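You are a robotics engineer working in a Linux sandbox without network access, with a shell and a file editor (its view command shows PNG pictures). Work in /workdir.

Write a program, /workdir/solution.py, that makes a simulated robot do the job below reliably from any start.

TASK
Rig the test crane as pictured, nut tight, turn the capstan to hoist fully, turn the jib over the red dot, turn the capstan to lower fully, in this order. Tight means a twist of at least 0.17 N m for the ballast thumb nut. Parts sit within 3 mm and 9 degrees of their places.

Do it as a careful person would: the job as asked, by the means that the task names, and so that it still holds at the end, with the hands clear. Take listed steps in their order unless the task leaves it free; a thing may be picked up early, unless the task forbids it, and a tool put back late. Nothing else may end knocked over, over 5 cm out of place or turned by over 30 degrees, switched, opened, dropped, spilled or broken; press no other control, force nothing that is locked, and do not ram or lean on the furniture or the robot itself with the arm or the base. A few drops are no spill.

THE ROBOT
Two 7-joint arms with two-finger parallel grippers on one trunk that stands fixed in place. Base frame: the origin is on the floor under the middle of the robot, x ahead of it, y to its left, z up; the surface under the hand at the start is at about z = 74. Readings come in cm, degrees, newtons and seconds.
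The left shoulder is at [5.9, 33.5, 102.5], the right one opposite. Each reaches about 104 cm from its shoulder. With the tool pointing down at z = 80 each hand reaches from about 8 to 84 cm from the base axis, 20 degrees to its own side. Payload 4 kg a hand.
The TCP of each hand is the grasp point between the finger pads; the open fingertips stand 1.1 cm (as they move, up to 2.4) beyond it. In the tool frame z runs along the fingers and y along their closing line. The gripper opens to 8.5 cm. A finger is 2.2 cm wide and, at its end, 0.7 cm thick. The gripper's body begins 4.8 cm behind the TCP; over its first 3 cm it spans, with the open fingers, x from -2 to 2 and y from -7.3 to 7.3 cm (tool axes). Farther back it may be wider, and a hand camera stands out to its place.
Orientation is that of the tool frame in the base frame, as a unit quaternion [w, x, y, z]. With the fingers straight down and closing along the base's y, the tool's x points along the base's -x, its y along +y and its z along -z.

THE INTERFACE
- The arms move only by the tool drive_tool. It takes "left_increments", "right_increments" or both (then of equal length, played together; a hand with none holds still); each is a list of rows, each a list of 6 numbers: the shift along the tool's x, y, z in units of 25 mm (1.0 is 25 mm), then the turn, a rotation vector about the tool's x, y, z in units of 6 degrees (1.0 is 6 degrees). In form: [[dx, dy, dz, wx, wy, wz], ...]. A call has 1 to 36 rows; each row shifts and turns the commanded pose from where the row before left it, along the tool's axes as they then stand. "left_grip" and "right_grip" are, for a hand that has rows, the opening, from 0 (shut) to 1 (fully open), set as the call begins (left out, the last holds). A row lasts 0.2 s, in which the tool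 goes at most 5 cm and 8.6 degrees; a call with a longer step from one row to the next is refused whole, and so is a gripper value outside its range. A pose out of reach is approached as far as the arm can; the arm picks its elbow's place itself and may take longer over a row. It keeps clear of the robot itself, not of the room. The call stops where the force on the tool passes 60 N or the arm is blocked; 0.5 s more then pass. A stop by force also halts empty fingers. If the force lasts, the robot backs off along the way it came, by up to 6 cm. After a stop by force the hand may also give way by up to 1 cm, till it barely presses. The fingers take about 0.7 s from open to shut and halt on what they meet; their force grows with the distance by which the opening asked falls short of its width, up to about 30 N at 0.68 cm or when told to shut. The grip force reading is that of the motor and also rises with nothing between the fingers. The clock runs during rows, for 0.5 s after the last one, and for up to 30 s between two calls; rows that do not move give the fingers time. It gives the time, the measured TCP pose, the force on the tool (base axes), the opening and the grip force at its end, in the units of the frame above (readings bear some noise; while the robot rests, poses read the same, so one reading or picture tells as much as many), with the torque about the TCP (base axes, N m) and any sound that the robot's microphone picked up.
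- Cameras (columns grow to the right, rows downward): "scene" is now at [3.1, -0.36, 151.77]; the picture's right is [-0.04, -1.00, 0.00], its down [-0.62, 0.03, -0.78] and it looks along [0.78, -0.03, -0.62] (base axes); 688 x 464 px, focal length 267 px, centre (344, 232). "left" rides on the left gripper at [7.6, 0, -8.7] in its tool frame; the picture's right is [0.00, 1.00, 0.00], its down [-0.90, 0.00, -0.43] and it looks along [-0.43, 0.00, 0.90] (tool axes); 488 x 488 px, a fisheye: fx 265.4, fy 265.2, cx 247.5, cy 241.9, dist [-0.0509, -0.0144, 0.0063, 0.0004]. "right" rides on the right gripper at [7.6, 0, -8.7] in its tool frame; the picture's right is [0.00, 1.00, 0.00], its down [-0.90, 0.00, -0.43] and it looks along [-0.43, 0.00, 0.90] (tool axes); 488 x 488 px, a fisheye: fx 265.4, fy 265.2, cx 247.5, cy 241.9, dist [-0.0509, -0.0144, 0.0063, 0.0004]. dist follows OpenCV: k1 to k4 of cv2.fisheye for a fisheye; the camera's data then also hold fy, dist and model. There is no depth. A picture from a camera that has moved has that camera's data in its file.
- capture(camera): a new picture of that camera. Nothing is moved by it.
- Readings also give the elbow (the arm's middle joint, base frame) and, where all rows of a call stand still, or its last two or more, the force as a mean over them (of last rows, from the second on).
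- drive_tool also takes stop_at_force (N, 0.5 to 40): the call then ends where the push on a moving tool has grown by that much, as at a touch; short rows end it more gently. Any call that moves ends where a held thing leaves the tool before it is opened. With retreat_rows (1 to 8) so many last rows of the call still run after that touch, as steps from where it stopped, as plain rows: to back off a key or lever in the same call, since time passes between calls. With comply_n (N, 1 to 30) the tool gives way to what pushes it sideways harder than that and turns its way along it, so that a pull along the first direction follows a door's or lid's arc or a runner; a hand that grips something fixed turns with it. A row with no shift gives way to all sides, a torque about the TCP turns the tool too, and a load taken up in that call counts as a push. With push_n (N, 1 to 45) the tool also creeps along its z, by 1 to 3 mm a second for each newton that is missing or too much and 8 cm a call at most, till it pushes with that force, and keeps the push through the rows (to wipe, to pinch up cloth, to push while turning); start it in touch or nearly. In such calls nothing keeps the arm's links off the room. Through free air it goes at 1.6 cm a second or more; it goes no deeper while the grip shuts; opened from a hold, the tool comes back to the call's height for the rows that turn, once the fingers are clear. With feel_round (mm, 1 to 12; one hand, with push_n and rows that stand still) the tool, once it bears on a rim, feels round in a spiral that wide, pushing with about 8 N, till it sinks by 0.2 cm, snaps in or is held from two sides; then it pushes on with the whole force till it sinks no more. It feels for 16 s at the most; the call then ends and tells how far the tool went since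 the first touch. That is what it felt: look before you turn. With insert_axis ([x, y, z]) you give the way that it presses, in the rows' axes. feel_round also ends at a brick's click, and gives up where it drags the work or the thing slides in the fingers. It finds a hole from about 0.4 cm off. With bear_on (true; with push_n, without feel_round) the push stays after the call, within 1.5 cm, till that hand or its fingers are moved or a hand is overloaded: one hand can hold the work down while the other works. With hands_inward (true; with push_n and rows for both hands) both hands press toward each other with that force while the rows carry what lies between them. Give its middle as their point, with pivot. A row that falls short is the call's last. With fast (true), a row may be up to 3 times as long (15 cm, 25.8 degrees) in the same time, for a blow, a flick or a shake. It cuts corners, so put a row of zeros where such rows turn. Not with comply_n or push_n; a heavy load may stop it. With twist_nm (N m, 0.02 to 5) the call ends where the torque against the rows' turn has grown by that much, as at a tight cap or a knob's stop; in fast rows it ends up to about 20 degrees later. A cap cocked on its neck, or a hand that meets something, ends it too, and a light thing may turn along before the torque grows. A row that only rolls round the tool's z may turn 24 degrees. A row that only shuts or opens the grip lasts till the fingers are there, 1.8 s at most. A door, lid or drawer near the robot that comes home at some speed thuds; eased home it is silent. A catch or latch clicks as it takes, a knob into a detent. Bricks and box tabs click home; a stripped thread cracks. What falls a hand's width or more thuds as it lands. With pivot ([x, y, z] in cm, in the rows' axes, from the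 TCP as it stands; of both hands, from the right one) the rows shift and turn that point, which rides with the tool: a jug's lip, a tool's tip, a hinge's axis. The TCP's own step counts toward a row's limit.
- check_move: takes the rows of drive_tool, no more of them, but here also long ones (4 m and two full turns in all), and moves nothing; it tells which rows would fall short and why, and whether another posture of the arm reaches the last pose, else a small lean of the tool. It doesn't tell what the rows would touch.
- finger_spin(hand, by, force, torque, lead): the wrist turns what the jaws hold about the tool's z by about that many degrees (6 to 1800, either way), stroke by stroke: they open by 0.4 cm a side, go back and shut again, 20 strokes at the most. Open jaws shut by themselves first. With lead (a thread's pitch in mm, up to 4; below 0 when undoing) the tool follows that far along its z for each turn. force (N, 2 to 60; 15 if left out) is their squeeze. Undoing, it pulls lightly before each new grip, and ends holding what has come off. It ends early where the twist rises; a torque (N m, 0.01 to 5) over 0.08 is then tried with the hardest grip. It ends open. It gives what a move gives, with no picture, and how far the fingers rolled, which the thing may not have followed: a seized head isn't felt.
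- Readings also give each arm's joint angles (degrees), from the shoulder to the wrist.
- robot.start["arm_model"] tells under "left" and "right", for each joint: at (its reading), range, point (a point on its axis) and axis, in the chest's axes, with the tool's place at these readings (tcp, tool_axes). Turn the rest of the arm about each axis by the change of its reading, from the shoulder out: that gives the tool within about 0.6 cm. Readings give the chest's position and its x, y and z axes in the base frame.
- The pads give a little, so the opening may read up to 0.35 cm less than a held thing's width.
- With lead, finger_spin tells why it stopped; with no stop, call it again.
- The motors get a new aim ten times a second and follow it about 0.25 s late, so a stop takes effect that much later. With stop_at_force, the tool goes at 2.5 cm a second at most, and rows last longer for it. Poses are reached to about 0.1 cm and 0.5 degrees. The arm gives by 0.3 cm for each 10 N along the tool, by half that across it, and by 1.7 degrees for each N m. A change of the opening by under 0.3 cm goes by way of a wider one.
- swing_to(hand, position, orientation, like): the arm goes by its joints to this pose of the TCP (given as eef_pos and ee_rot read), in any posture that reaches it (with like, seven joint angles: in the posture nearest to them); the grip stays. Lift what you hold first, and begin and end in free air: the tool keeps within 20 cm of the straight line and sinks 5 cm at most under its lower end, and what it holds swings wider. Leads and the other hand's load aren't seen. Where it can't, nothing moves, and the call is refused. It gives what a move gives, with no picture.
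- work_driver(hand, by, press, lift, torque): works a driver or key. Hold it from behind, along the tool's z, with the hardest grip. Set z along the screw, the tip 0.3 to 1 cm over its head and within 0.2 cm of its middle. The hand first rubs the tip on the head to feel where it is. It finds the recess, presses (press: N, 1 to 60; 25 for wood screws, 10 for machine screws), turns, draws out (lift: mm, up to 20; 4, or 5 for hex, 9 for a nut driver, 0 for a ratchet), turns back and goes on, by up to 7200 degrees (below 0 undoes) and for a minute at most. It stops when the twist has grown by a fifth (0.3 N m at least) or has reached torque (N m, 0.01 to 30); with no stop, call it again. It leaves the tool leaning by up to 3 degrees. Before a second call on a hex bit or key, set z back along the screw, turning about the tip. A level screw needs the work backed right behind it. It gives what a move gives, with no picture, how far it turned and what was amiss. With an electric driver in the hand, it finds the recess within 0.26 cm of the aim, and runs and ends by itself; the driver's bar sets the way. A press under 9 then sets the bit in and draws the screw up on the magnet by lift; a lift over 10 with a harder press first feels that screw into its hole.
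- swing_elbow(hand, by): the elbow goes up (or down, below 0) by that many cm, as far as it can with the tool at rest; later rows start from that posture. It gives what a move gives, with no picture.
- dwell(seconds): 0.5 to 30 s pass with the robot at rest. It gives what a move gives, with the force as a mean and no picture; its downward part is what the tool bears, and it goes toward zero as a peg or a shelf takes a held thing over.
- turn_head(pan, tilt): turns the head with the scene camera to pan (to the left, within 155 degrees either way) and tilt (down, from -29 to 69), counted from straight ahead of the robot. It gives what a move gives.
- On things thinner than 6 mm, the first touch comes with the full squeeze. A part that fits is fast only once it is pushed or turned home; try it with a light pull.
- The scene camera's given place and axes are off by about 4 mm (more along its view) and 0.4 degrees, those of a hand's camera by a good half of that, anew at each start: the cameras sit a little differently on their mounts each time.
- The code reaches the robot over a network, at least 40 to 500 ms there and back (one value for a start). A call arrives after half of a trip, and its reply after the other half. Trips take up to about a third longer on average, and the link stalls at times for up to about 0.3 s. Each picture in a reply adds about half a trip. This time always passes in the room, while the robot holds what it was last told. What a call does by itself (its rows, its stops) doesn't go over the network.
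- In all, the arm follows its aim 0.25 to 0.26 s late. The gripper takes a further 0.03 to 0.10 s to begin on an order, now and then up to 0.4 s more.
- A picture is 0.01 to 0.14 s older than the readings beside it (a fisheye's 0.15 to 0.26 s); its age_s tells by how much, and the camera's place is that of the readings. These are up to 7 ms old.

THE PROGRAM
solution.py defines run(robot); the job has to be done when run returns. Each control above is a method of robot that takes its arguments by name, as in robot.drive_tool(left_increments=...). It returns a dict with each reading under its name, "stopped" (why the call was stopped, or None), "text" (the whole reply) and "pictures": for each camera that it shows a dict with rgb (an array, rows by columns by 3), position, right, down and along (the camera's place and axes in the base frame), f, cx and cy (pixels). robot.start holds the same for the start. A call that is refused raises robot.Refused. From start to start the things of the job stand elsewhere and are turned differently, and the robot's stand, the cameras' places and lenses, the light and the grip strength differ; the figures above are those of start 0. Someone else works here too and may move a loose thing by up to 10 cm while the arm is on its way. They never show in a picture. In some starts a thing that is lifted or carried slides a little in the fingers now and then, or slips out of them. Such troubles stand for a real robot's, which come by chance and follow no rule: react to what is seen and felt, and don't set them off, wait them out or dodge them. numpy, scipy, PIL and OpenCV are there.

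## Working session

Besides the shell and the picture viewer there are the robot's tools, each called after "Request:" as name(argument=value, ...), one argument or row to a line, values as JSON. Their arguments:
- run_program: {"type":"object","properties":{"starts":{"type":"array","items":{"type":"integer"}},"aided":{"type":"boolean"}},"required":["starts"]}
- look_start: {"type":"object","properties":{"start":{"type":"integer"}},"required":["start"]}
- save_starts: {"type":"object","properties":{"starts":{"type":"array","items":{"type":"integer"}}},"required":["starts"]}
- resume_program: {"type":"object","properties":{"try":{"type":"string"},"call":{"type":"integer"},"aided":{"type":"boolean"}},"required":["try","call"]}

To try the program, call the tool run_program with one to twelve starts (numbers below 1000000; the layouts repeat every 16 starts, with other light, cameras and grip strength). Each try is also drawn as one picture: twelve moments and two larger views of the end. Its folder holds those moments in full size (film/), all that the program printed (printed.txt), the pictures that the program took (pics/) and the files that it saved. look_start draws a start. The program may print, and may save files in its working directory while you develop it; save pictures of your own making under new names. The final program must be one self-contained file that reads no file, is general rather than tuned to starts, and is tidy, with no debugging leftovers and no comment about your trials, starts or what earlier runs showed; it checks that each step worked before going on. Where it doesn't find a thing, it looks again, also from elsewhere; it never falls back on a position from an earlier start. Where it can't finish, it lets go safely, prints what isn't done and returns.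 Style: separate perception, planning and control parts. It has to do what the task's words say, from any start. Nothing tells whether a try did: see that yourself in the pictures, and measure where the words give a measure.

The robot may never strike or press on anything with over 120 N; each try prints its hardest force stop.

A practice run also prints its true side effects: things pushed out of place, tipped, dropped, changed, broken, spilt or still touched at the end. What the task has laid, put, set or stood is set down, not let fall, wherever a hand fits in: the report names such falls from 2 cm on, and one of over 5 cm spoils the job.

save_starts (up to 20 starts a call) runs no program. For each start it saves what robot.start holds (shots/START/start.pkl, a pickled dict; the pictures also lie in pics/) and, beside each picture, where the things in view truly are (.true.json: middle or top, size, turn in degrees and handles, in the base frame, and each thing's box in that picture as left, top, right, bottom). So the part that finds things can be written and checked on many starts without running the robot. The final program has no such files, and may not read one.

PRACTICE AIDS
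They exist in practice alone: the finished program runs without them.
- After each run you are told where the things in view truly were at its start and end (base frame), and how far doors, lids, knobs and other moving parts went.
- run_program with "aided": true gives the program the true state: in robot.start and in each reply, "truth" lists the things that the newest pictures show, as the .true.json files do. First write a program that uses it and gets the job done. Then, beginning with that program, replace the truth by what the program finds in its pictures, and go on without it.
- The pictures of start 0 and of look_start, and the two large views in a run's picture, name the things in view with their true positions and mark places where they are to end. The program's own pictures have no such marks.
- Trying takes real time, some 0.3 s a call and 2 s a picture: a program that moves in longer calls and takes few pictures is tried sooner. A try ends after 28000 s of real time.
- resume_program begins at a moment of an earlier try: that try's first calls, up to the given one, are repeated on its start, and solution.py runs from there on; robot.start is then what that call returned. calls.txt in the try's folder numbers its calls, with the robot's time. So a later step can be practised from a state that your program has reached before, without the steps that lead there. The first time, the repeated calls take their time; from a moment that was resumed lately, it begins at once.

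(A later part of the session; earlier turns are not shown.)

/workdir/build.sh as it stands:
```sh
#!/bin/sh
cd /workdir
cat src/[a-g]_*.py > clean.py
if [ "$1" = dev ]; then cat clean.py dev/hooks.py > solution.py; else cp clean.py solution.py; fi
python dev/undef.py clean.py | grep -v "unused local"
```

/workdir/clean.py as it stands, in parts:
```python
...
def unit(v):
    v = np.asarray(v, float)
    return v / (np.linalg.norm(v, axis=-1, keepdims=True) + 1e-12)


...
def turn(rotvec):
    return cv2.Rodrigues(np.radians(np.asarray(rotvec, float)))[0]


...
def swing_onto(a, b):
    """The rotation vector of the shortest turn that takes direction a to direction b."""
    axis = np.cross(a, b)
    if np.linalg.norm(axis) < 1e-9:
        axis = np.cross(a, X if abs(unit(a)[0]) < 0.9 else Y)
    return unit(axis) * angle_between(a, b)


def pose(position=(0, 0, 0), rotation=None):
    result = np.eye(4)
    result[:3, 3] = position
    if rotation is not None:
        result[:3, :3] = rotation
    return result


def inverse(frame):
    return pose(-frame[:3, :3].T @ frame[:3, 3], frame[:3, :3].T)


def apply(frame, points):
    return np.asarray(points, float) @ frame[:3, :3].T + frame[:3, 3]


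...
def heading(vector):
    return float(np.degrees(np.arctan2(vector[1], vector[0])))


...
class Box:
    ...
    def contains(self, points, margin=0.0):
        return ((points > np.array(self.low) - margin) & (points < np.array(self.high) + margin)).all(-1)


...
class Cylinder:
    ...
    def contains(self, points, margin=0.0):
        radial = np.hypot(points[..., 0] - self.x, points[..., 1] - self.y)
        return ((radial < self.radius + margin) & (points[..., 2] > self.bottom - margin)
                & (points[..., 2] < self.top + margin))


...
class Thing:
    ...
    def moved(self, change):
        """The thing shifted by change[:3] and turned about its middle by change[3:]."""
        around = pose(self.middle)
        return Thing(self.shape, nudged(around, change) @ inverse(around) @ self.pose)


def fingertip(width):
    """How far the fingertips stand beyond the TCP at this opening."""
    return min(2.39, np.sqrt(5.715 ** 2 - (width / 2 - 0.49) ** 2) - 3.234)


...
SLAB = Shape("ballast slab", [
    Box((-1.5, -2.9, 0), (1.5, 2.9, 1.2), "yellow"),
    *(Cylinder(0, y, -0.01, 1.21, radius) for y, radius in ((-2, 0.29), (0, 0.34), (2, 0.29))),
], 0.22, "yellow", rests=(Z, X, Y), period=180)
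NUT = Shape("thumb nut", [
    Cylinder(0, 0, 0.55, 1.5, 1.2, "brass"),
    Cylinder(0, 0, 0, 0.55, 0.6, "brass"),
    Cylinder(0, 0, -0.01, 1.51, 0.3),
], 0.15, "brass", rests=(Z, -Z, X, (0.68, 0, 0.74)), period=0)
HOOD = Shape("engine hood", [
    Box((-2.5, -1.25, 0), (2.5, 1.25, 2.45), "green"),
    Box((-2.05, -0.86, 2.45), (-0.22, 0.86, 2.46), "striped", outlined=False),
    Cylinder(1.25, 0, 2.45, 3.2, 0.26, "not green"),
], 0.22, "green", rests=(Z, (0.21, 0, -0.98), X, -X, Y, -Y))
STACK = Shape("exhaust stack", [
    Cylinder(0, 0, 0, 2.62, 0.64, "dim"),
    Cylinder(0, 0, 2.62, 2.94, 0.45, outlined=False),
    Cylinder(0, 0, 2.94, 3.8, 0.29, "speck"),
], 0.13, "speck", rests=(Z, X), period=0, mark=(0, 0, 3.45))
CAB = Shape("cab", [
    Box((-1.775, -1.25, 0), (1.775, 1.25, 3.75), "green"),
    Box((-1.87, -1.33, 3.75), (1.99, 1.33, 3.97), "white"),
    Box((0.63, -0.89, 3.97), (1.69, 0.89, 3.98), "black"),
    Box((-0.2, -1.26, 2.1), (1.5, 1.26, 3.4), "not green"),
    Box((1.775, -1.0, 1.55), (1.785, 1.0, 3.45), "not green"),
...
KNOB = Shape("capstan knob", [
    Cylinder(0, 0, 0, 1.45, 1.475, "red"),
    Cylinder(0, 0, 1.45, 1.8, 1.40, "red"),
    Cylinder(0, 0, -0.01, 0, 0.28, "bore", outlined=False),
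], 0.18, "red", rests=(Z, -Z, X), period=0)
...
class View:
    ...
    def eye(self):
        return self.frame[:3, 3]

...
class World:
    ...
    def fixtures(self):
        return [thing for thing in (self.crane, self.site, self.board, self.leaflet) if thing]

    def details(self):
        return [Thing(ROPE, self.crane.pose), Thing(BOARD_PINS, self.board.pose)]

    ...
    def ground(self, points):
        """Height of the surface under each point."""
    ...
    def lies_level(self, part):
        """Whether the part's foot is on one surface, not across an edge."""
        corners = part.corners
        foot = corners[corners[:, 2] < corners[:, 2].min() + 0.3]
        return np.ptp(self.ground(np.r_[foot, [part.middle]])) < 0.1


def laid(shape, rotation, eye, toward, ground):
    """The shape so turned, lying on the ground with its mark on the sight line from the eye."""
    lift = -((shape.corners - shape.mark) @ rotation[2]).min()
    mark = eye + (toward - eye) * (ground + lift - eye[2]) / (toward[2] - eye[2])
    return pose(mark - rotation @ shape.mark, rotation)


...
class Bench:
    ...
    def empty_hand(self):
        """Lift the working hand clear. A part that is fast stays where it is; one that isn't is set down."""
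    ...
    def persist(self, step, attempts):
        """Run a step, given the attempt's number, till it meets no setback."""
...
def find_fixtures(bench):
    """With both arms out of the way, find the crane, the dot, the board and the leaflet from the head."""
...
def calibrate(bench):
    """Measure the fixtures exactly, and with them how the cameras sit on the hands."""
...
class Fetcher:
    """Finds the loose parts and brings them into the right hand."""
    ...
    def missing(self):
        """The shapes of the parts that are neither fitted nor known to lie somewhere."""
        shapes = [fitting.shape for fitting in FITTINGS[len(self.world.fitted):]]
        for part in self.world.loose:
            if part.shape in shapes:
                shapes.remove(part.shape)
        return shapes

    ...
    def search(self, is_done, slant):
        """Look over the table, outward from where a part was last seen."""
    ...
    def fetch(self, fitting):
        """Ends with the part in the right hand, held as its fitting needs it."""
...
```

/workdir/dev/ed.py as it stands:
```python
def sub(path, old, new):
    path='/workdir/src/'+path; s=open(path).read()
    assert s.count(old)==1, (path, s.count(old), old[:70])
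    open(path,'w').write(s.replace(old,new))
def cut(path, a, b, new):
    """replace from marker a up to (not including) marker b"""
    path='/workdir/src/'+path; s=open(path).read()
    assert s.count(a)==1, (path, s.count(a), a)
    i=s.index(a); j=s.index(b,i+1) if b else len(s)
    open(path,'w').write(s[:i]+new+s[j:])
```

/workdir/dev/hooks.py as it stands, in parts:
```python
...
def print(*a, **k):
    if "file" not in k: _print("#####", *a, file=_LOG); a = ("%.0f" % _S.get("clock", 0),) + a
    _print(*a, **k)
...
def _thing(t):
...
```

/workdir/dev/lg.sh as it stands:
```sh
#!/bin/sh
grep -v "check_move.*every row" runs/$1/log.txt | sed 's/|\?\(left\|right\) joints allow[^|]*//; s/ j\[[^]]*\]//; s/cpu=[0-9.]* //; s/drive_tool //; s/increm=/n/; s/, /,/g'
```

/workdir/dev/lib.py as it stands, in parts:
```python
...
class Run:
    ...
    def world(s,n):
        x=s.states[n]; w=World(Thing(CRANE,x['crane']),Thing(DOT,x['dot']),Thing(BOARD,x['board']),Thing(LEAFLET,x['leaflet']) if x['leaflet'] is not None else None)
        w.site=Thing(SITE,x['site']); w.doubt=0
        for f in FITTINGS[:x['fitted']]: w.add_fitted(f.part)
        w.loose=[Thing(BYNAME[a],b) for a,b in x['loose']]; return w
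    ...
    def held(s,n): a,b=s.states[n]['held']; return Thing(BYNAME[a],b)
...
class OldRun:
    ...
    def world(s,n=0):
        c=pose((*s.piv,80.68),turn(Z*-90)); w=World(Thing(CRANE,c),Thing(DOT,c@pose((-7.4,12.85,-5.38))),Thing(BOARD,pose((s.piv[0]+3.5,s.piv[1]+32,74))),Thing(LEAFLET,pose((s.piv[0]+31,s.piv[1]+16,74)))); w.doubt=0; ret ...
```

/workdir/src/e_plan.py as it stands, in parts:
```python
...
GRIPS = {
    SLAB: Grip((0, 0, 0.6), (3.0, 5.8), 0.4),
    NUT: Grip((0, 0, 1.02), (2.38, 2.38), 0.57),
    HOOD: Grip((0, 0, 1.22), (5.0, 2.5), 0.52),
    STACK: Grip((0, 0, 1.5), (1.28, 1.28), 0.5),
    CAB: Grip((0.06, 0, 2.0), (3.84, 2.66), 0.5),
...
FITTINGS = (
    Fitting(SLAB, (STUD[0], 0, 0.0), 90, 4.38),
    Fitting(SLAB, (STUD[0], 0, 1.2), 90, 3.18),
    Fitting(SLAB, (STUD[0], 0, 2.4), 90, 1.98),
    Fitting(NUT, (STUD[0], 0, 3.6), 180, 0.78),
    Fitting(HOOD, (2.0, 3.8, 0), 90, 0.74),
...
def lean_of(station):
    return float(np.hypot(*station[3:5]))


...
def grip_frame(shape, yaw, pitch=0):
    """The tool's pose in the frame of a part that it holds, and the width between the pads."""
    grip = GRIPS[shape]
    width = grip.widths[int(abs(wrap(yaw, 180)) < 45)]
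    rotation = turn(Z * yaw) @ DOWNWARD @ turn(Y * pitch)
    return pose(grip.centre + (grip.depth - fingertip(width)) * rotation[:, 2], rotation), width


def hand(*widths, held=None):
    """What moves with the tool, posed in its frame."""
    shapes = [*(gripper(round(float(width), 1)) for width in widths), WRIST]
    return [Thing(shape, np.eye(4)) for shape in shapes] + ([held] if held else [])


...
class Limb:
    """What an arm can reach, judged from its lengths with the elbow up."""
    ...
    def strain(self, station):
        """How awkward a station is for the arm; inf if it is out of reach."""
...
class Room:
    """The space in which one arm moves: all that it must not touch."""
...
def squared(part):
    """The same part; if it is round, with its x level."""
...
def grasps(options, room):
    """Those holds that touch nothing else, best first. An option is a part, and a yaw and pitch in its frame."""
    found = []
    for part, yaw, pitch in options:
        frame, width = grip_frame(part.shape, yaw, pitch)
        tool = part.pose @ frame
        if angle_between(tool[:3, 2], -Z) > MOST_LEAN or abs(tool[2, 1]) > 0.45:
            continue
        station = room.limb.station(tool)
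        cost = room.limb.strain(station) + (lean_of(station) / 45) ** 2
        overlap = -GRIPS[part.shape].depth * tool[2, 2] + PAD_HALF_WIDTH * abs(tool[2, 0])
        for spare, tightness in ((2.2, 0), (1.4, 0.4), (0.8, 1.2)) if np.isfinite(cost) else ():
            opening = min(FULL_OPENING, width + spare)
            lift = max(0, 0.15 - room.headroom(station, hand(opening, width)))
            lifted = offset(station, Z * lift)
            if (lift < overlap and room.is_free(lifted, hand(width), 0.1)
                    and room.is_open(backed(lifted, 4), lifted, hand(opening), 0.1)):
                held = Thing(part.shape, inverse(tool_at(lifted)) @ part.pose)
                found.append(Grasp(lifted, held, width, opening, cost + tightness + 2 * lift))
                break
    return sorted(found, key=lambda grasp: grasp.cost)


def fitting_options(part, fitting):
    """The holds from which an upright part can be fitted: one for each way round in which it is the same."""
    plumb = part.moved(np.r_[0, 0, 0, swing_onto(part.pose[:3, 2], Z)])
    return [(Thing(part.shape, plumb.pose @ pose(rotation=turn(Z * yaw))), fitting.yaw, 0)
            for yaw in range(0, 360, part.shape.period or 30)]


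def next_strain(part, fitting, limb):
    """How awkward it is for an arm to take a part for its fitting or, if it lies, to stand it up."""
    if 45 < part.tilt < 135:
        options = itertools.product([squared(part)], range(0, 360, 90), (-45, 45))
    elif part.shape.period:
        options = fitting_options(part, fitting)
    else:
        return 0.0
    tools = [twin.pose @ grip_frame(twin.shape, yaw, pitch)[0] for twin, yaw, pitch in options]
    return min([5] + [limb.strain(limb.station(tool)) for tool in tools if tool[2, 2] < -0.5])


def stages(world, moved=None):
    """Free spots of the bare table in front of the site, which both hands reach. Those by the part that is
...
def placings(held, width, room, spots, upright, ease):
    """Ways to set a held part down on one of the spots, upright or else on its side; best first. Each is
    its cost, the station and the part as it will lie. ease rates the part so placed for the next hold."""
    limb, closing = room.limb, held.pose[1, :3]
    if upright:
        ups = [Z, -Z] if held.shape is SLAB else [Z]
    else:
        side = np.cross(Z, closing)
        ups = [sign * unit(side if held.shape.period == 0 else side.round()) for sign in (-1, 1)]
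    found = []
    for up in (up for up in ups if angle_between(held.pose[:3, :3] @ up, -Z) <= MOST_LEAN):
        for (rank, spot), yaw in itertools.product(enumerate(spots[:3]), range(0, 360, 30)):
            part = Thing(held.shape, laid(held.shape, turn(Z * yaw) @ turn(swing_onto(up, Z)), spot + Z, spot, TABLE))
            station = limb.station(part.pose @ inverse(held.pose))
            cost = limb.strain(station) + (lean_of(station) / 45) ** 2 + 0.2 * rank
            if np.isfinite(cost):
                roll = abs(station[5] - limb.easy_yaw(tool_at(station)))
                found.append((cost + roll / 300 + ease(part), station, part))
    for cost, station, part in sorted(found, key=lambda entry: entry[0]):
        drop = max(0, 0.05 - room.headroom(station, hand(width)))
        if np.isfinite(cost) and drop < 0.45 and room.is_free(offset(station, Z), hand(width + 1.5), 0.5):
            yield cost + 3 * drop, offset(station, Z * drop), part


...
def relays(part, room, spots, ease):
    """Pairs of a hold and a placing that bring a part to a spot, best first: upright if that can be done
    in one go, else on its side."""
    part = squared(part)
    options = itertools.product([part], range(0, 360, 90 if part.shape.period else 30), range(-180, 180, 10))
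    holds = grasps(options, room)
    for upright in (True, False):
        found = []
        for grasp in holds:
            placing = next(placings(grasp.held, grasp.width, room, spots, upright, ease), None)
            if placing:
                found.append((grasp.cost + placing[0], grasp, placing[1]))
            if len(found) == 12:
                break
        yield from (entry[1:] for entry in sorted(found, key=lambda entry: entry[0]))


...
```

View /workdir/pics/a.png

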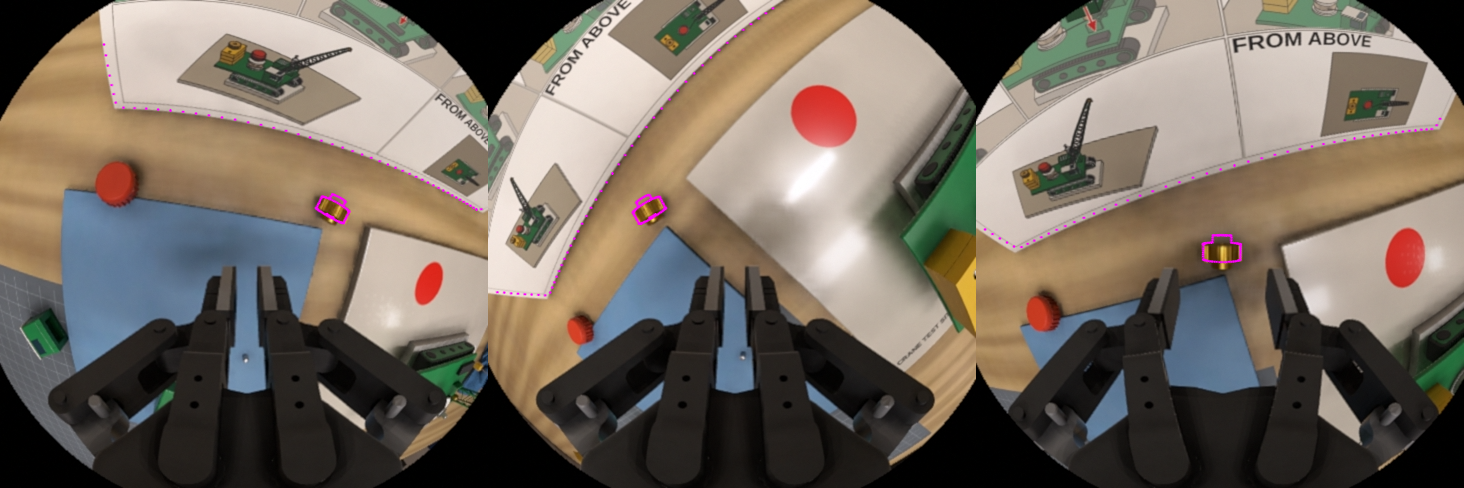

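```bash
cd /workdir && export OMP_NUM_THREADS=1 OPENBLAS_NUM_THREADS=1 && cat > /tmp/x.py <<'E'
from ed import *
f='e_plan.py'
sub(f,'''def hand(*widths, held=None):''','''def end_grip_frame(shape, yaw, way_round):
    """The same for a hold from end to end, which only serves to carry a part that lies on its side."""
    width = shape.bounds.high[2] - shape.bounds.low[2]
    rotation = turn(Z * yaw) @ turn(X * 90 * way_round)
    return pose(shape.middle + (GRIPS[shape].depth - fingertip(width)) * rotation[:, 2], rotation), width


def hand(*widths, held=None):''')
sub(f,'''An option is a part, and a yaw and pitch in its frame."""
    found = []
    for part, yaw, pitch in options:
        frame, width = grip_frame(part.shape, yaw, pitch)
        tool''','''An option is a part, the tool's pose in its frame
    and the width between the pads."""
    found = []
    for part, frame, width in options:
        tool''')
sub(f,'''        cost = room.limb.strain(station) + (lean_of(station) / 45) ** 2
''','''        cost = room.limb.strain(station) + (lean_of(station) / 45) ** 2 + 2 * abs(frame[2, 1])
''')
sub(f,'''    return [(Thing(part.shape, plumb.pose @ pose(rotation=turn(Z * yaw))), fitting.yaw, 0)
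''','''    return [(Thing(part.shape, plumb.pose @ pose(rotation=turn(Z * yaw))), *grip_frame(part.shape, fitting.yaw))
''')
sub(f,'''def next_strain(part, fitting, limb):''','''def side_options(part, spacing, pitches):
    """Holds across a part, with yaws that far apart and with these pitches."""
    return [(part, *grip_frame(part.shape, yaw, pitch)) for yaw in range(0, 360, spacing) for pitch in pitches]


def relay_options(part):
    """Every hold by which a part can be moved. The hood, with its peg, has no two flat ends."""
    part = squared(part)
    ends = itertools.product(range(0, 360, 15), (-1, 1)) if part.shape is not HOOD else ()
    return [*side_options(part, 90 if part.shape.period else 30, range(-180, 180, 10)),
            *((part, *end_grip_frame(part.shape, yaw, way_round)) for yaw, way_round in ends)]


def next_strain(part, fitting, limb):''')
sub(f,'options = itertools.product([squared(part)], range(0, 360, 90), (-45, 45))','options = side_options(squared(part), 90, (-45, 45))')
sub(f,'tools = [twin.pose @ grip_frame(twin.shape, yaw, pitch)[0] for twin, yaw, pitch in options]','tools = [twin.pose @ frame for twin, frame, _ in options]')
sub(f,'''    limb, closing = room.limb, held.pose[1, :3]
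''','''    limb, (_, closing, fingers) = room.limb, held.pose[:3, :3]
''')
sub(f,'''        side = np.cross(Z, closing)
        ups = [sign * unit(side if held.shape.period == 0 else side.round()) for sign in (-1, 1)]
''','''        side = unit(np.cross(Z, closing)) if abs(closing[2]) < 0.7 else fingers
        ups = [sign * (np.eye(3)[np.abs(side).argmax()] if held.shape.period else side) for sign in (-1, 1)]
''')
sub(f,'''    part = squared(part)
    options = itertools.product([part], range(0, 360, 90 if part.shape.period else 30), range(-180, 180, 10))
    holds = grasps(options, room)
''','''    holds = grasps(relay_options(part), room)
''')
E
PYTHONPATH=dev python3 /tmp/x.py && ./build.sh dev && cat > dev/t_relay.py <<'E'
from lib import *
import sys
rng=np.random.default_rng(int(sys.argv[1]))
limbs=[Limb(np.array([5.9,-33.5,102.5])),Limb(np.array([5.9,33.5,102.5]))]
runs=[Run(n) for n in ('014_start106','017_start9','014_start99')]
worlds=[r.world(max(k for k in r.states if r.states[k]['fitted']==0)) for r in runs]
t0=time.time()
while time.time()-t0<float(sys.argv[2]):
    k0=rng.integers(3); w=worlds[k0]; w.loose=[]
    sh=[SLAB,NUT,HOOD,STACK,CAB,KNOB][rng.integers(6)]
    p=apply(w.site.pose,(rng.uniform(-50,10),rng.uniform(-20,19),0)); g=w.ground(np.r_[p[:2],75])[0]
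    up=sh.rests[rng.integers(len(sh.rests))]
    part=Thing(sh,laid(sh,turn(Z*rng.uniform(0,360))@turn(swing_onto(up,Z)),p+Z*10,p,g))
    loc=apply(inverse(w.site.pose),p)
    if not w.lies_level(part) or any(s.contains(apply(inverse(t.pose),part.corners),-.05).any() for t in w.fixtures()+w.details() for s in t.shape.solids): continue
    w.loose=[part]; ok=None
    for k,l in enumerate(limbs):
        room=Room(w,l,[],part); f=[f for f in FITTINGS if f.shape is sh][0]
        t=time.time()
        plan=next(relays(part,room,stages(w,part),lambda q:next_strain(q,f,limbs[0])),None)
        if plan: ok=(k,round(plan[0].cost,1),round(lean_of(plan[0].station)),round(lean_of(plan[1])),'END' if abs(plan[0].held.pose[1,2])>.7 else '',round(time.time()-t,1)); break
    print(k0,sh.name,np.round(loc[:2],1),'tilt %.0f'%part.tilt,ok,np.round(part.middle,1),round(heading(part.pose[:3,2])),np.round(apply(inverse(w.board.pose),part.middle),1),flush=True)
E
(python3 dev/t_relay.py 1 400 > /tmp/r1.txt 2>&1 &  python3 dev/t_relay.py 2 400 > /tmp/r2.txt 2>&1; wait); cat /tmp/r1.txt /tmp/r2.txt | wc -l; grep -h "None" /tmp/r1.txt /tmp/r2.txt; grep -h END /tmp/r1.txt /tmp/r2.txt | head -20
```

```text
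unused globals ['run']
long lines []
431
0 engine hood [-10.1  -2.2] tilt 168 None [60.3 -7.3 76.7] 122 [ -5.7 -21.9   2.7]
0 exhaust stack [-8.4  0.3] tilt 90 None [61.6 -8.1 75.9] -38 [ -4.4 -22.6   1.9]
2 cab [-9.1 -2.8] tilt 0 None [59.6 -8.3 77.3] 150 [ -6.4 -22.8   3.3]
1 thumb nut [-8.4  1. ] tilt 43 None [58.5 -9.1 76.3] 84 [ -2.5 -23.6   2.3]
2 engine hood [-8.7 13.6] tilt 168 None [76.1 -8.7 76.7] 76 [ 10.1 -23.2   2.7]
2 exhaust stack [-12.5   2.7] tilt 90 None [64.  -6.  75.9] 44 [ -2.  -20.5   1.9]
2 thumb nut [9.  0.3] tilt 180 None [ 62.8 -26.5  76.1] 152 [ -3.3 -41.    2.1]
1 exhaust stack [10.   3.4] tilt 90 None [ 62.2 -28.4  75.9] 144 [  1.1 -42.8   1.9]
0 engine hood [-0.3  8.5] tilt 90 None [ 71.  -17.2  76.6] 156 [  5.  -31.7   2.6]
1 thumb nut [-18.7  10.7] tilt 90 None [68.3  1.2 75.2] 153 [  7.3 -13.3   1.2]
0 capstan knob [5.6 8.1] tilt 180 None [ 70.6 -23.1  76.2] -11 [  4.6 -37.6   2.2]
2 capstan knob [-5.6 12.5] tilt 180 None [ 75.  -11.8  76.2] -91 [  9.  -26.3   2.2]
1 exhaust stack [-8.7  1.6] tilt 0 None [59.2 -8.8 77.2] 15 [ -1.8 -23.3   3.2]
0 ballast slab [8.6 4. ] tilt 90 None [ 66.5 -26.1  78.2] 2 [  0.5 -40.6   4.2]
2 thumb nut [-9.3 -0.8] tilt 90 None [61.7 -8.1 76.5] 149 [ -4.3 -22.6   2.5]
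2 exhaust stack [-36.9  16.7] tilt 90 None [79.9 20.7 74.6] -123 [14.   6.2  0.6]
2 exhaust stack [8.8 5.1] tilt 0 None [ 67.6 -26.2  77.2] 130 [  1.6 -40.7   3.2]
1 engine hood [ -4.3 -11.5] tilt 90 None [ 46.  -13.2  76.5] -76 [-15.  -27.6   2.5]
1 capstan knob [6.2 7.8] tilt 90 None [ 65.3 -23.8  76.8] -178 [  4.3 -38.2   2.8]
0 engine hood [-23.8  18.5] tilt 90 None [81.   6.3 76.5] 91 [15.  -8.2  2.5]
0 exhaust stack [-9.1  3.5] tilt 90 None [67.5 -9.  75.9] 156 [  1.5 -23.5   1.9]
2 ballast slab [-19.   17.3] tilt 0 None [79.8  1.5 74.6] 41 [ 13.8 -13.    0.6]
0 thumb nut [3.2 9. ] tilt 43 None [ 71.5 -20.7  76.3] -62 [  5.5 -35.2   2.3]
2 thumb nut [ 2.8 12.3] tilt 180 None [ 74.7 -20.2  76.1] 3 [  8.7 -34.7   2.1]
1 thumb nut [-45.1  13.4] tilt 90 (0, np.float64(5.2), 45, 0, 'END', 0.6) [71.  27.6 75.2] 136 [10.1 13.1  1.2]
1 ballast slab [-40.7  -0.1] tilt 90 (0, np.float64(2.6), 15, 15, 'END', 1.3) [57.6 23.2 77.5] -38 [-3.4  8.8  3.5]
0 cab [-12.6  -0.6] tilt 90 (0, np.float64(2.1), 15, 15, 'END', 1.3) [62.  -4.8 77.2] -167 [ -4.  -19.3   3.2]
2 thumb nut [-40.4  -2.8] tilt 90 (0, np.float64(2.9), 15, 0, 'END', 1.2) [59.7 22.9 75.8] -22 [-6.3  8.4  1.8]
0 exhaust stack [-27.1   6.4] tilt 90 (0, np.float64(3.1), 15, 0, 'END', 1.0) [68.  10.9 75.2] -53 [ 2.  -3.6  1.2]
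1 ballast slab [-37.4  18.7] tilt 90 (0, np.float64(6.1), 45, 45, 'END', 0.4) [76.3 19.8 75.5] 132 [15.3  5.3  1.5]
2 ballast slab [4.5 9.4] tilt 90 (0, np.float64(2.3), 0, 0, 'END', 0.7) [ 71.9 -21.9  76.8] 116 [  5.9 -36.4   2.8]
1 cab [-37.   -0.6] tilt 90 (0, np.float64(2.1), 15, 15, 'END', 1.4) [57.  19.5 75.9] -55 [-3.9  5.   1.9]
1 capstan knob [-40.3  12.1] tilt 90 (0, np.float64(3.1), 45, 0, 'END', 0.8) [69.7 22.7 76.1] 99 [8.7 8.2 2.1]
2 thumb nut [-32.3  17.3] tilt 90 (0, np.float64(5.9), 60, 0, 'END', 0.4) [79.8 14.9 75.2] -76 [13.8  0.4  1.2]
1 exhaust stack [-13.8   5. ] tilt 90 (0, np.float64(2.0), 0, 0, 'END', 0.5) [63.7 -4.7 75.9] 139 [  2.7 -19.2   1.9]
1 cab [-46.7 -11.2] tilt 90 (0, np.float64(2.2), 15, 15, 'END', 2.1) [46.5 29.3 75.3] -48 [-14.5  14.8   1.3]
2 thumb nut [-30.9  18.3] tilt 90 (0, np.float64(5.9), 45, 0, 'END', 0.6) [80.8 13.5 75.2] -41 [14.8 -1.   1.2]
1 cab [-10.8   3.8] tilt 90 (0, np.float64(2.8), 15, 15, 'END', 0.5) [61.3 -6.7 76.6] -47 [  0.3 -21.2   2.6]
2 cab [-11.9   2.6] tilt 90 (1, np.float64(2.8), 30, 30, 'END', 0.9) [65.1 -5.6 77.2] -16 [ -0.9 -20.1   3.2]
2 exhaust stack [-10.8  -4. ] tilt 90 (0, np.float64(3.5), 30, 0, 'END', 1.4) [57.  -6.9 75.9] 12 [ -9.  -21.4   1.9]
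1 cab [-10.5   0.3] tilt 90 (1, np.float64(4.0), 60, 30, 'END', 0.4) [57.8 -7.  76.6] 174 [ -3.2 -21.5   2.6]
2 ballast slab [-46.4  -7.8] tilt 90 (0, np.float64(3.0), 15, 15, 'END', 0.8) [54.7 28.9 75.5] -39 [-11.3  14.4   1.5]
1 exhaust stack [-48.2  10.2] tilt 90 (0, np.float64(5.3), 45, 0, 'END', 0.5) [67.4 32.1 74.6] -73 [ 6.4 17.7  0.6]
2 cab [-46.5  -0.1] tilt 90 (0, np.float64(2.8), 30, 30, 'END', 0.7) [62.3 29.1 75.3] 134 [-3.7 14.6  1.3]
```

```bash
cd /workdir && for f in runs/0{08,09,10,11,12,13,14,16,17}_start*/log.txt; do [ -f $f ] || continue; n=$(grep -n "slipped out" $f | cut -d: -f1); for k in $n; do echo "== $f"; awk -v k=$k 'NR>=k-5 && NR<k && /drive_tool/' $f | tail -2 | sed -E 's/cpu=[0-9.]+ //; s/ F\[.*\] w/ w/; s/ j\[[^]]*\]//' | cut -c1-210; sed -n "${k}p" $f; awk -v k=$k 'NR>k && /\* (recognise|find_stack)/ && !/None/ {print; c++; if(c==1) exit}' $f | cut -c1-120; done; done
```

```text
== runs/014_start102/log.txt
126 t=181.5 take>pick>grip>set_fingers drive_tool r increm=1 grip=0.0 -> [54.29, 6.2, 77.27, 0.1, 0.13, 15.74] w3.00 right joints allow a turn about the tool's z of: [180.0, -230.0]
128 t=184.0 fit>line_up>views>travel drive_tool r increm=10 -> [54.83, -7.8, 89.52, -0.21, -0.58, 2.86] w0.02 right joints allow a turn about the tool's z of: [190.0, -240.0]|stopped in row 7 (right hand): the 
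##### Setback: the ballast slab slipped out of the right hand.
   * recognise ballast slab [54.38, 25.22, 74.74] yaw 115.1 tilt 0.1 ERR [0.18, 0.02, 0.14] tyaw -65.0 ttilt 0 score 65.
== runs/014_start108/log.txt
280 t=419.6 relay>pick>grip>set_fingers drive_tool l increm=1 grip=0.0 -> [72.51, 30.63, 77.32, 0.2, -1.16, -102.66] w3.01 left joints allow a turn about the tool's z of: [100.0, -300.0]
282 t=422.4 relay>set_down>go>travel drive_tool l increm=15 -> [59.15, 17.73, 83.17, 3.62, 0.83, -86.68] w0.00 left joints allow a turn about the tool's z of: [140.0, -280.0]|stopped in row 9 (left hand): the h
##### Setback: the ballast slab slipped out of the left hand.
   * recognise ballast slab [72.9, 31.48, 74.62] yaw 167.8 tilt 7.0 ERR [0.4, 0.48, -0.48] tyaw -12.0 ttilt 8 score 24.5
== runs/014_start108/log.txt
433 t=788.7 relay>pick>grip>set_fingers drive_tool l increm=1 grip=0.0 -> [39.25, 24.22, 76.64, 9.88, 2.22, -77.61] w5.04 left joints allow a turn about the tool's z of: [180.0, -300.0]
435 t=792.0 relay>set_down>go>travel drive_tool l increm=10 -> [38.82, -0.64, 82.67, 8.76, 4.89, -59.72] w0.00 left joints allow a turn about the tool's z of: [210.0, -240.0]|stopped in row 10 (left hand): the 
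##### Setback: the engine hood slipped out of the left hand.
   * recognise engine hood [39.07, 15.37, 75.54] yaw 19.3 tilt 0.1 ERR [0.07, -0.03, -0.06] tyaw 19.0 ttilt 0 score 26.5
== runs/016_start2/log.txt
152 t=246.6 take>pick>grip>set_fingers drive_tool r increm=1 grip=0.0 -> [44.77, 2.72, 76.73, 0.0, -0.0, 149.73] w4.98 right joints allow a turn about the tool's z of: [330.0, -120.0]
154 t=250.3 _line_up>line_up>views>travel drive_tool r increm=21 -> [53.47, -2.53, 87.71, -0.07, 0.25, 85.22] w0.00 right joints allow a turn about the tool's z of: [260.0, -160.0]|stopped in row 13 (right hand
##### Setback: the engine hood slipped out of the right hand.
   * recognise engine hood [49.2, -0.31, 75.18] yaw 28.9 tilt 90.0 ERR [0.1, -0.31, -0.42] tyaw 29.0 ttilt 0 score 26.2 
== runs/016_start6/log.txt
485 t=608.7 relay>pick>grip>set_fingers drive_tool l increm=1 grip=0.0 -> [75.4, 3.37, 76.66, -0.82, -19.57, -182.09] w2.99 left joints allow a turn about the tool's z of: [40.0, -350.0]
487 t=612.5 fetch>relay>go>travel drive_tool l increm=13 -> [38.76, -10.94, 84.87, 0.0, -0.0, -121.02] w0.02 left joints allow a turn about the tool's z of: [150.0, -280.0]|stopped in row 13 (left hand): the he
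##### Setback: the capstan knob slipped out of the left hand.
   * recognise capstan knob [43.04, -8.34, 74.92] yaw -0.7 tilt 0.0 ERR [-0.16, 0.06, 0.02] tyaw -74.0 ttilt 180 score 1
== runs/017_start0/log.txt
791 t=1202.2 take>pick>grip>set_fingers drive_tool r increm=1 grip=0.0 -> [43.54, 3.43, 77.73, 0.1, -0.06, 120.0] w3.88 right joints allow a turn about the tool's z of: [300.0, -150.0]
793 t=1205.5 fit>line_up>views>travel drive_tool r increm=10 -> [62.23, -13.53, 92.91, 0.34, -0.05, 164.26] w0.00 right joints allow a turn about the tool's z of: [340.0, -60.0]|heard: thud|stopped in row 10 (r
##### Setback: the cab slipped out of the right hand.
   * recognise thumb nut [54.8, 16.48, 75.42] yaw -0.5 tilt 0.0 ERR [0.1, -0.02, 0.12] tyaw -48.0 ttilt 0 score 12.7 col
== runs/017_start0/log.txt
791 t=1202.2 take>pick>grip>set_fingers drive_tool r increm=1 grip=0.0 -> [43.54, 3.43, 77.73, 0.1, -0.06, 120.0] w3.88 right joints allow a turn about the tool's z of: [300.0, -150.0]
793 t=1205.5 fit>line_up>views>travel drive_tool r increm=10 -> [62.23, -13.53, 92.91, 0.34, -0.05, 164.26] w0.00 right joints allow a turn about the tool's z of: [340.0, -60.0]|heard: thud|stopped in row 10 (r
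##### GAVE UP the cab slipped out of the right hand
   * recognise thumb nut [54.8, 16.48, 75.42] yaw -0.5 tilt 0.0 ERR [0.1, -0.02, 0.12] tyaw -48.0 ttilt 0 score 12.7 col
== runs/017_start6/log.txt
186 t=252.5 relay>pick>grip>set_fingers drive_tool r increm=1 grip=0.0 -> [44.36, 3.64, 76.8, 20.1, 45.96, 156.16] w5.01 right joints allow a turn about the tool's z of: [330.0, -70.0]
188 t=254.7 fetch>relay>go>travel drive_tool r increm=12 -> [41.54, -1.98, 83.69, 11.92, 26.91, 154.92] w0.03 right joints allow a turn about the tool's z of: [340.0, -100.0]|stopped in row 8 (right hand): the 
##### Setback: the engine hood slipped out of the right hand.
   * recognise engine hood [43.28, 4.09, 75.58] yaw 66.1 tilt 0.1 ERR [-0.02, -0.01, -0.02] tyaw 66.0 ttilt 0 score 29.4
== runs/017_start6/log.txt
567 t=785.0 relay>pick>grip>set_fingers drive_tool r increm=1 grip=0.0 -> [39.09, -11.36, 76.82, 25.61, 15.63, -57.96] w2.42 right joints allow a turn about the tool's z of: [160.0, -310.0]
569 t=789.3 fetch>relay>go>travel drive_tool r increm=18 -> [39.33, -20.9, 85.11, -0.28, 0.16, 30.6] w0.94 right joints allow a turn about the tool's z of: [260.0, -240.0]
##### Setback: the thumb nut slipped out of the right hand.
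   * recognise thumb nut [38.77, -18.76, 74.77] yaw 179.8 tilt 180.0 ERR [-0.03, 0.04, 0.07] tyaw -89.0 ttilt 180 score 
```

```bash
cd /workdir && export OMP_NUM_THREADS=1 OPENBLAS_NUM_THREADS=1 && for n in 7 8; do (python3 dev/mock.py $n 2>&1 | grep -v "Now " | tr '\n' ' '; echo " <- $n") & done; wait
cat > dev/ends.py <<'E'

# ---- end grip experiment ----
FITTINGS = (FITTINGS[3], FITTINGS[6], FITTINGS[5], FITTINGS[7], *FITTINGS[:3], FITTINGS[4])
_ends = {KNOB: 1, NUT: 1, STACK: 1, HOOD: 0, CAB: 1, SLAB: 0}
_flips = {KNOB: 1, NUT: 0, STACK: 1, HOOD: 0, CAB: 0, SLAB: 0}
_old_examine = examine
def examine(part, views, world):
    seen = _old_examine(part, views, world)
    if seen: print("SEEN", _thing(seen))
    if seen and _flips[seen.shape] and seen.tilt < 45:
        _flips[seen.shape] -= 1
        return seen.moved(np.r_[0, 0, 0, 180 * seen.pose[:3, 0]])
    return seen
_old_options = relay_options
def relay_options(part):
    options = _old_options(part)
    if 45 < part.tilt < 135 and _ends[part.shape]:
        _ends[part.shape] -= 1
        print("ENDS", part.shape.name)
        return [o for o in options if abs(o[1][2, 1]) > 0.7]
    return options
def job(bench):
    yield "finding the crane"
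    bench.persist(lambda _: find_fixtures(bench), 2)
    bench.persist(lambda _: calibrate(bench), 3)
    fetcher = Fetcher(bench)
    bench.persist(lambda _: fetcher.search(lambda: not fetcher.missing(), 26), 3)
    for fitting in FITTINGS[:4]:
        yield f"fetching the {fitting.shape.name}"
        try:
            bench.persist(lambda _: fetcher.fetch(fitting), 4)
            bench.empty_hand()
        except (Setback, LookupError) as e:
            print("GAVE UP", e); bench.empty_hand()
E
cat clean.py dev/hooks.py dev/ends.py > solution.py
```

```text
8 parts 663 The crane is rigged and tested. 666 calls 636 pics 119 cpu 41 over 0  <- 8
8 parts 739 The crane is rigged and tested. 742 calls 685 pics 125 cpu 45 over 0  <- 7
```

Request:
run_program(
  starts=[7],
  aided=true,
)

```text
start 7: the program ran to its end; ended at 615 s after 415 calls; force stops 0; side effects: none; picture: runs/018_start7/film.png
truly, at the start (base frame, cm): ballast slab middle [47.4, 27.9, 74.6], turned -113.0 degrees; ballast slab middle [71.5, 15.7, 75.2], turned -6.0 degrees; ballast slab middle [81.2, 31.7, 74.6], turned 110.0 degrees; ballast thumb nut middle [79.9, 8.8, 75.2], turned 73.0 degrees; engine hood middle [60.7, 19.1, 76.2], turned -15.0 degrees; exhaust stack middle [52.6, 20.5, 75.9], turned 63.0 degrees; crane cab middle [64.5, 32.8, 75.3], turned -147.0 degrees; capstan knob middle [79.3, 24.8, 75.3], turned -165.0 degrees; capstan middle [62.5, -9.1, 82.1], turned to -0.0 degrees (shut 0.0, open 300.0); jib middle [62.5, -13.4, 83.7], turned to 0.0 degrees (shut 0.0, open 170.0); hoist rope middle [62.5, -27.3, 93.6], turned to -0.0 degrees (shut -60.0, open 60.0); hook block middle [62.5, -27.3, 80.0], slid to -0.0 (shut -0.1, open 8.2);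 crane test site middle [66.0, -12.5, 77.0], turned -90.0 degrees; crane parts board middle [66.0, 19.5, 74.7], turned -90.0 degrees; blue club t-shirt middle [60.5, -46.5, 77.1]; yellow duster middle [58.5, 60.9, 75.6]
truly, at the end (base frame, cm): ballast slab middle [47.4, 27.9, 74.6], turned -113.0 degrees; ballast slab middle [71.5, 15.7, 75.2], turned -6.0 degrees; ballast slab middle [81.2, 31.7, 74.6], turned 110.0 degrees; ballast thumb nut middle [43.4, -0.6, 74.7], turned -136.0 degrees; engine hood middle [60.7, 19.1, 76.2], turned -15.0 degrees; exhaust stack middle [43.5, 8.5, 75.9], turned -106.0 degrees; crane cab middle [43.5, -9.2, 76.0], turned 149.0 degrees; capstan knob middle [43.4, -18.5, 74.9], turned 42.0 degrees; capstan middle [62.5, -9.1, 82.1], turned to -0.0 degrees (shut 0.0, open 300.0); jib middle [62.5, -13.4, 83.7], turned to 0.0 degrees (shut 0.0, open 170.0); blue bench towel middle [44.5, 64.0, 75.6]; blue club t-shirt middle [60.5, -46.5, 77.1]; hook block middle [62.5, -27.3, 80.0], slid to -0.0 (shut -0.1, open 8.2); yellow duster middle [58.5, 60.9, 75.6]
truly, parts that move: capstan turns from 0 (shut) to 300 (open) degrees: -0 at the start, -0 to -0 on the way, -0 at the end; jib turns from 0 (shut) to 170 (open) degrees: 0 at the start, 0 to 0 on the way, 0 at the end; hoist rope turns from -60 (shut) to 60 (open) degrees: -0 at the start, -0 to -0 on the way, -0 at the end; hook block slides from -1 (shut) to 82 (open) mm: -0 at the start, -0 to -0 on the way, -0 at the end
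0 Now finding the crane.
92 Now fetching the thumb nut.
104 SEEN thumb nut [79.91, 8.87, 75.27] yaw -15.4 tilt 90.0 ERR [0.01, 0.07, 0.07] tyaw 73.0 ttilt 90
104 ENDS thumb nut
120 SEEN thumb nut [79.81, 8.84, 75.27] yaw 87.1 tilt 90.0 ERR [-0.09, 0.04, 0.07] tyaw 73.0 ttilt 90
153 Setback: the thumb nut isn't where it was seen.
180 SEEN thumb nut [43.58, 8.48, 75.13] yaw -29.7 tilt 90.0 ERR [-0.02, -0.02, -0.07] tyaw -121.0 ttilt 90
213 SEEN thumb nut [43.41, -0.37, 74.77] yaw 92.4 tilt 0.1 ERR [0.01, 0.03, 0.07] tyaw 106.0 ttilt 0
240 Now fetching the cab.
249 SEEN cab [64.65, 32.73, 75.54] yaw -146.9 tilt 90.1 ERR [0.15, -0.07, 0.24] tyaw -147.0 ttilt 89
249 ENDS cab
286 SEEN cab [43.56, -9.75, 75.34] yaw 90.4 tilt 89.8 ERR [-0.04, -0.05, 0.04] tyaw 90.0 ttilt 89
330 SEEN cab [43.58, 8.47, 76.01] yaw 120.4 tilt 0.2 ERR [-0.02, -0.03, 0.01] tyaw 120.0 ttilt 0
353 Now fetching the exhaust stack.
378 SEEN exhaust stack [52.67, 20.52, 75.97] yaw 0.9 tilt 0.0 ERR [0.07, 0.02, 0.07] tyaw 63.0 ttilt 0
393 Setback: the exhaust stack has been moved.
408 SEEN exhaust stack [52.53, 20.45, 76.06] yaw -5.6 tilt 0.0 ERR [-0.07, -0.05, 0.16] tyaw 63.0 ttilt 0
449 SEEN exhaust stack [43.56, 8.31, 75.95] yaw -3.2 tilt 0.1 ERR [-0.04, 0.01, 0.05] tyaw -79.0 ttilt 0
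470 Now fetching the capstan knob.
482 SEEN capstan knob [79.36, 24.7, 75.17] yaw 0.1 tilt 4.9 ERR [0.06, -0.1, -0.13] tyaw -165.0 ttilt 17
528 SEEN capstan knob [43.64, -18.68, 75.57] yaw -5.4 tilt 89.8 ERR [0.04, 0.02, 0.07] tyaw -96.0 ttilt 90
528 ENDS capstan knob
553 SEEN capstan knob [43.5, -18.45, 75.47] yaw -134.3 tilt 90.0 ERR [0.0, -0.05, -0.03] tyaw -135.0 ttilt 90
582 SEEN capstan knob [43.27, -18.86, 74.95] yaw 2.2 tilt 0.0 ERR [-0.03, -0.06, 0.05] tyaw -106.0 ttilt 0
610 The crane is rigged and tested.
615 calls 415 pics 66 cpu 78
```

```bash
cd /workdir && sh dev/lg.sh 018_start7 > /tmp/l.txt; awk '/ENDS thumb nut/{p=1} p{print} /isn.t where/{if(p) exit}' /tmp/l.txt | cut -c1-190 | tail -26;  awk '/isn.t where/{p=1} p{print; c++} c>16{exit}' /tmp/l.txt | cut -c1-190; grep -n "has been moved" -B4 /tmp/l.txt | cut -c1-190
```

```text
87 t=118.7 fetch>inspect>views>travel r n6 grip=0.12 -> [70.79,11.7,82.17,15.1,-26.1,29.77] F[0.1,-0.5,0.0] M[-0.02,0.01,0.0] w0.96 
88 t=119.7 fetch>inspect>views>travel r n2 -> [71.05,11.49,82.34,14.6,-26.1,29.74] F[0.1,0.3,1.2] M[0.0,0.02,0.03] w0.96 
89 t=119.7 inspect>views>_look>look capture r  PIC 22
   * recognise thumb nut [79.81,8.84,75.27] yaw 87.1 tilt 90.0 ERR [-0.09,0.04,0.07] tyaw 73.0 ttilt 90 score 5.7 col 0.75 rim 0.52 shown 1.00
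##### SEEN thumb nut [79.81,8.84,75.27] yaw 87.1 tilt 90.0 ERR [-0.09,0.04,0.07] tyaw 73.0 ttilt 90
91 t=124.8 fetch>relay>pick>travel r n10 grip=0.54 -> [75.73,10.14,82.14,-14.26,-47.48,-16.97] F[-0.6,0.3,-0.4] M[-0.02,-0.02,-0.02] w4.65 
92 t=125.8 fetch>relay>pick>travel r n2 -> [75.79,10.15,79.16,-15.19,-47.97,-17.28] F[-1.4,0.0,-0.7] M[-0.02,-0.03,0.0] w4.65 
93 t=125.8 relay>pick>_look>look capture r  PIC 23
   * judge thumb nut [79.68,8.75,75.27] yaw 161.4 tilt 89.9 ERR [-0.22,-0.05,0.07] tyaw 73.0 ttilt 90 score 6.2 col 0.96 rim 0.81 shown 1.00
94 t=127.1 fetch>relay>pick>settle r n2 -> [76.6,9.84,78.46,-14.29,-47.63,-16.99] F[0.6,0.1,-0.2] M[0.0,-0.01,-0.01] w4.65 
95 t=129.3 fetch>relay>pick>feel r n8 stop_a=4.0 -> [78.77,9.03,76.55,-15.14,-47.72,-17.26] F[-0.1,-0.3,-0.7] M[-0.02,0.02,-0.02] w4.65 
96 t=130.5 relay>pick>grip>set_fingers r n1 grip=0.0 -> [78.76,9.01,76.5,-15.09,-47.74,-17.14] F[-0.6,-0.1,0.1] M[0.04,0.02,0.01] w2.35 
98 t=135.1 fetch>relay>go>travel r n19 -> [44.29,8.06,84.84,0.19,-0.29,66.43] F[0.2,-0.2,-0.3] M[0.01,0.03,0.0] w2.35 
99 t=136.1 fetch>relay>go>travel r n2 -> [44.46,7.95,85.07,0.19,0.13,66.33] F[-0.2,0.4,-0.6] M[0.01,-0.02,0.01] w2.35 
101 t=140.0 relay>set_down>go>travel r n16 -> [44.63,7.98,81.95,24.98,43.35,149.69] F[0.6,-1.0,-0.2] M[0.0,-0.02,0.0] w2.35 
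102 t=141.0 relay>set_down>go>travel r n2 -> [44.43,8.03,79.08,24.5,43.4,150.24] F[0.3,-1.0,-0.2] M[-0.05,0.0,-0.01] w2.35 
103 t=144.8 fetch>relay>set_down>feel r n21 stop_a=3.0 -> [44.55,7.95,76.51,25.23,43.32,149.93] F[0.6,0.0,0.6] M[0.0,0.0,-0.01] w2.35 |stopped in row 16 (right hand): TOUCH
104 t=145.8 relay>set_down>release>set_fingers r n1 grip=0.45 -> [44.54,7.95,76.5,25.23,43.32,149.93] F[-0.3,0.0,0.4] M[0.0,0.01,0.01] w3.87 
105 t=147.1 fetch>relay>set_down>withdraw r n4 -> [47.45,6.12,79.34,25.36,43.15,149.81] F[0.0,0.2,0.3] M[-0.02,-0.01,-0.01] w3.87 
107 t=150.1 fetch>inspect>views>travel r n11 grip=0.12 -> [49.68,12.35,84.54,0.07,-0.15,138.31] F[-0.2,-0.2,-0.4] M[0.03,-0.04,0.02] w0.99 
108 t=150.1 inspect>views>_look>look capture r  PIC 24
110 t=152.2 fetch>inspect>views>travel r n5 grip=0.12 -> [40.55,2.02,84.69,0.04,0.11,138.16] F[0.6,-0.4,0.4] M[0.0,-0.01,-0.02] w0.99 
111 t=153.2 fetch>inspect>views>travel r n2 -> [40.67,2.16,84.47,-0.07,0.15,138.16] F[-0.2,1.2,-1.2] M[0.0,0.0,0.07] w0.99 
112 t=153.2 inspect>views>_look>look capture r  PIC 25
   * recognise thumb nut [43.61,8.49,75.23] yaw 161.7 tilt 90.0 ERR [0.01,-0.01,0.03] tyaw -121.0 ttilt 90 score 3.3 col 0.71 rim 0.37 shown 1.00
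##### Setback: the thumb nut isn't where it was seen.
##### Setback: the thumb nut isn't where it was seen.
113 t=155.5 empty_hand>withdraw r n3 -> [40.61,2.18,87.48,0.04,0.11,138.16] F[-0.2,0.2,-0.9] M[-0.02,0.0,0.0] w0.99 
115 t=160.2 use>park>go>travel r n19 -> [33.8,-41.83,104.08,-0.0,-0.23,-0.46] F[-0.3,-0.1,-0.8] M[0.02,0.02,0.0] w0.99 
116 t=161.2 use>park>go>travel r n2 -> [34.09,-41.95,104.07,0.0,-0.23,0.23] F[-0.4,0.3,0.6] M[-0.01,-0.04,0.01] w0.99 
117 t=162.0 use>park>reset_posture>swing swing_to r positi=[34.0,-42.0,104.0] -> [33.98,-41.96,104.06,0.0,-0.34,0.11] F[-0.3,0.2,-0.1] M[0.0,0.0,0.05] w0.99 
119 t=164.4 find>search>views>travel l n8 grip=0.12 -> [44.66,17.94,91.36,0.0,0.11,-3.32] F[-0.4,0.4,0.1] M[-0.04,0.0,0.03] w0.99 
120 t=165.4 find>search>views>travel l n2 -> [44.36,17.93,91.53,-0.11,0.12,-3.32] F[-0.2,-0.1,0.1] M[0.07,0.0,0.01] w0.99 
121 t=165.4 search>views>_look>look capture l  PIC 26
   * recognise thumb nut [43.34,8.73,75.07] yaw 65.5 tilt 87.4 ERR [-0.26,0.23,-0.13] tyaw -121.0 ttilt 90 score 2.1 col 0.61 rim 0.43 shown 1.00
   * scan_colours 
123 t=167.9 find>search>views>travel l n3 grip=0.12 -> [42.28,13.79,91.24,0.21,-0.25,-9.76] F[0.1,-0.8,1.1] M[-0.01,0.01,0.0] w0.99 
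124 t=168.9 find>search>views>travel l n2 -> [42.42,13.87,91.55,0.21,-0.25,-9.76] F[-0.6,-1.5,0.7] M[0.02,0.0,0.01] w0.99 
125 t=168.9 search>views>_look>look capture l  PIC 27
   * recognise thumb nut [43.59,8.36,75.2] yaw -25.9 tilt 90.0 ERR [-0.01,-0.14,-0.0] tyaw -121.0 ttilt 90 score 2.9 col 0.91 rim 0.45 shown 1.00
   * scan_colours thumb nut [43.59,8.36,75.2] yaw -25.9 tilt 90.0 ERR [-0.01,-0.14,-0.0] tyaw -121.0 ttilt 90
127 t=172.5 use>park>go>travel l n9 -> [33.8,42.23,103.93,-0.46,0.46,0.11] F[-0.3,0.3,0.0] M[-0.01,0.0,0.04] w0.99 
128 t=173.5 use>park>go>travel l n2 -> [34.01,41.9,104.05,0.11,0.0,0.11] F[-0.5,-0.3,0.4] M[0.05,0.0,-0.02] w0.99 
259-255 t=392.0 fetch>relay>pick>travel l n24 grip=0.41 -> [55.12,25.08,82.34,-52.61,29.06,-119.05] F[0.3,-0.1,0.2] M[0.01,-0.02,-0.02] w3.45 
260-256 t=393.0 fetch>relay>pick>travel l n2 -> [55.1,24.89,79.26,-52.52,29.13,-119.05] F[0.4,0.0,-0.9] M[0.01,-0.02,0.03] w3.45 
261-257 t=393.0 relay>pick>_look>look capture l  PIC 45
262-   * judge exhaust stack [52.6,20.65,75.97] yaw 0.9 tilt 180.0 ERR [-0.0,0.15,0.07] tyaw 63.0 ttilt 0 score -0.3 col 0.16 rim 0.29 shown 1.00
263:##### Setback: the exhaust stack has been moved.
```

```bash
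cd /workdir && ./build.sh dev && cp solution.py dev/solution_019.py
```

```text
unused globals ['run']
long lines []
```

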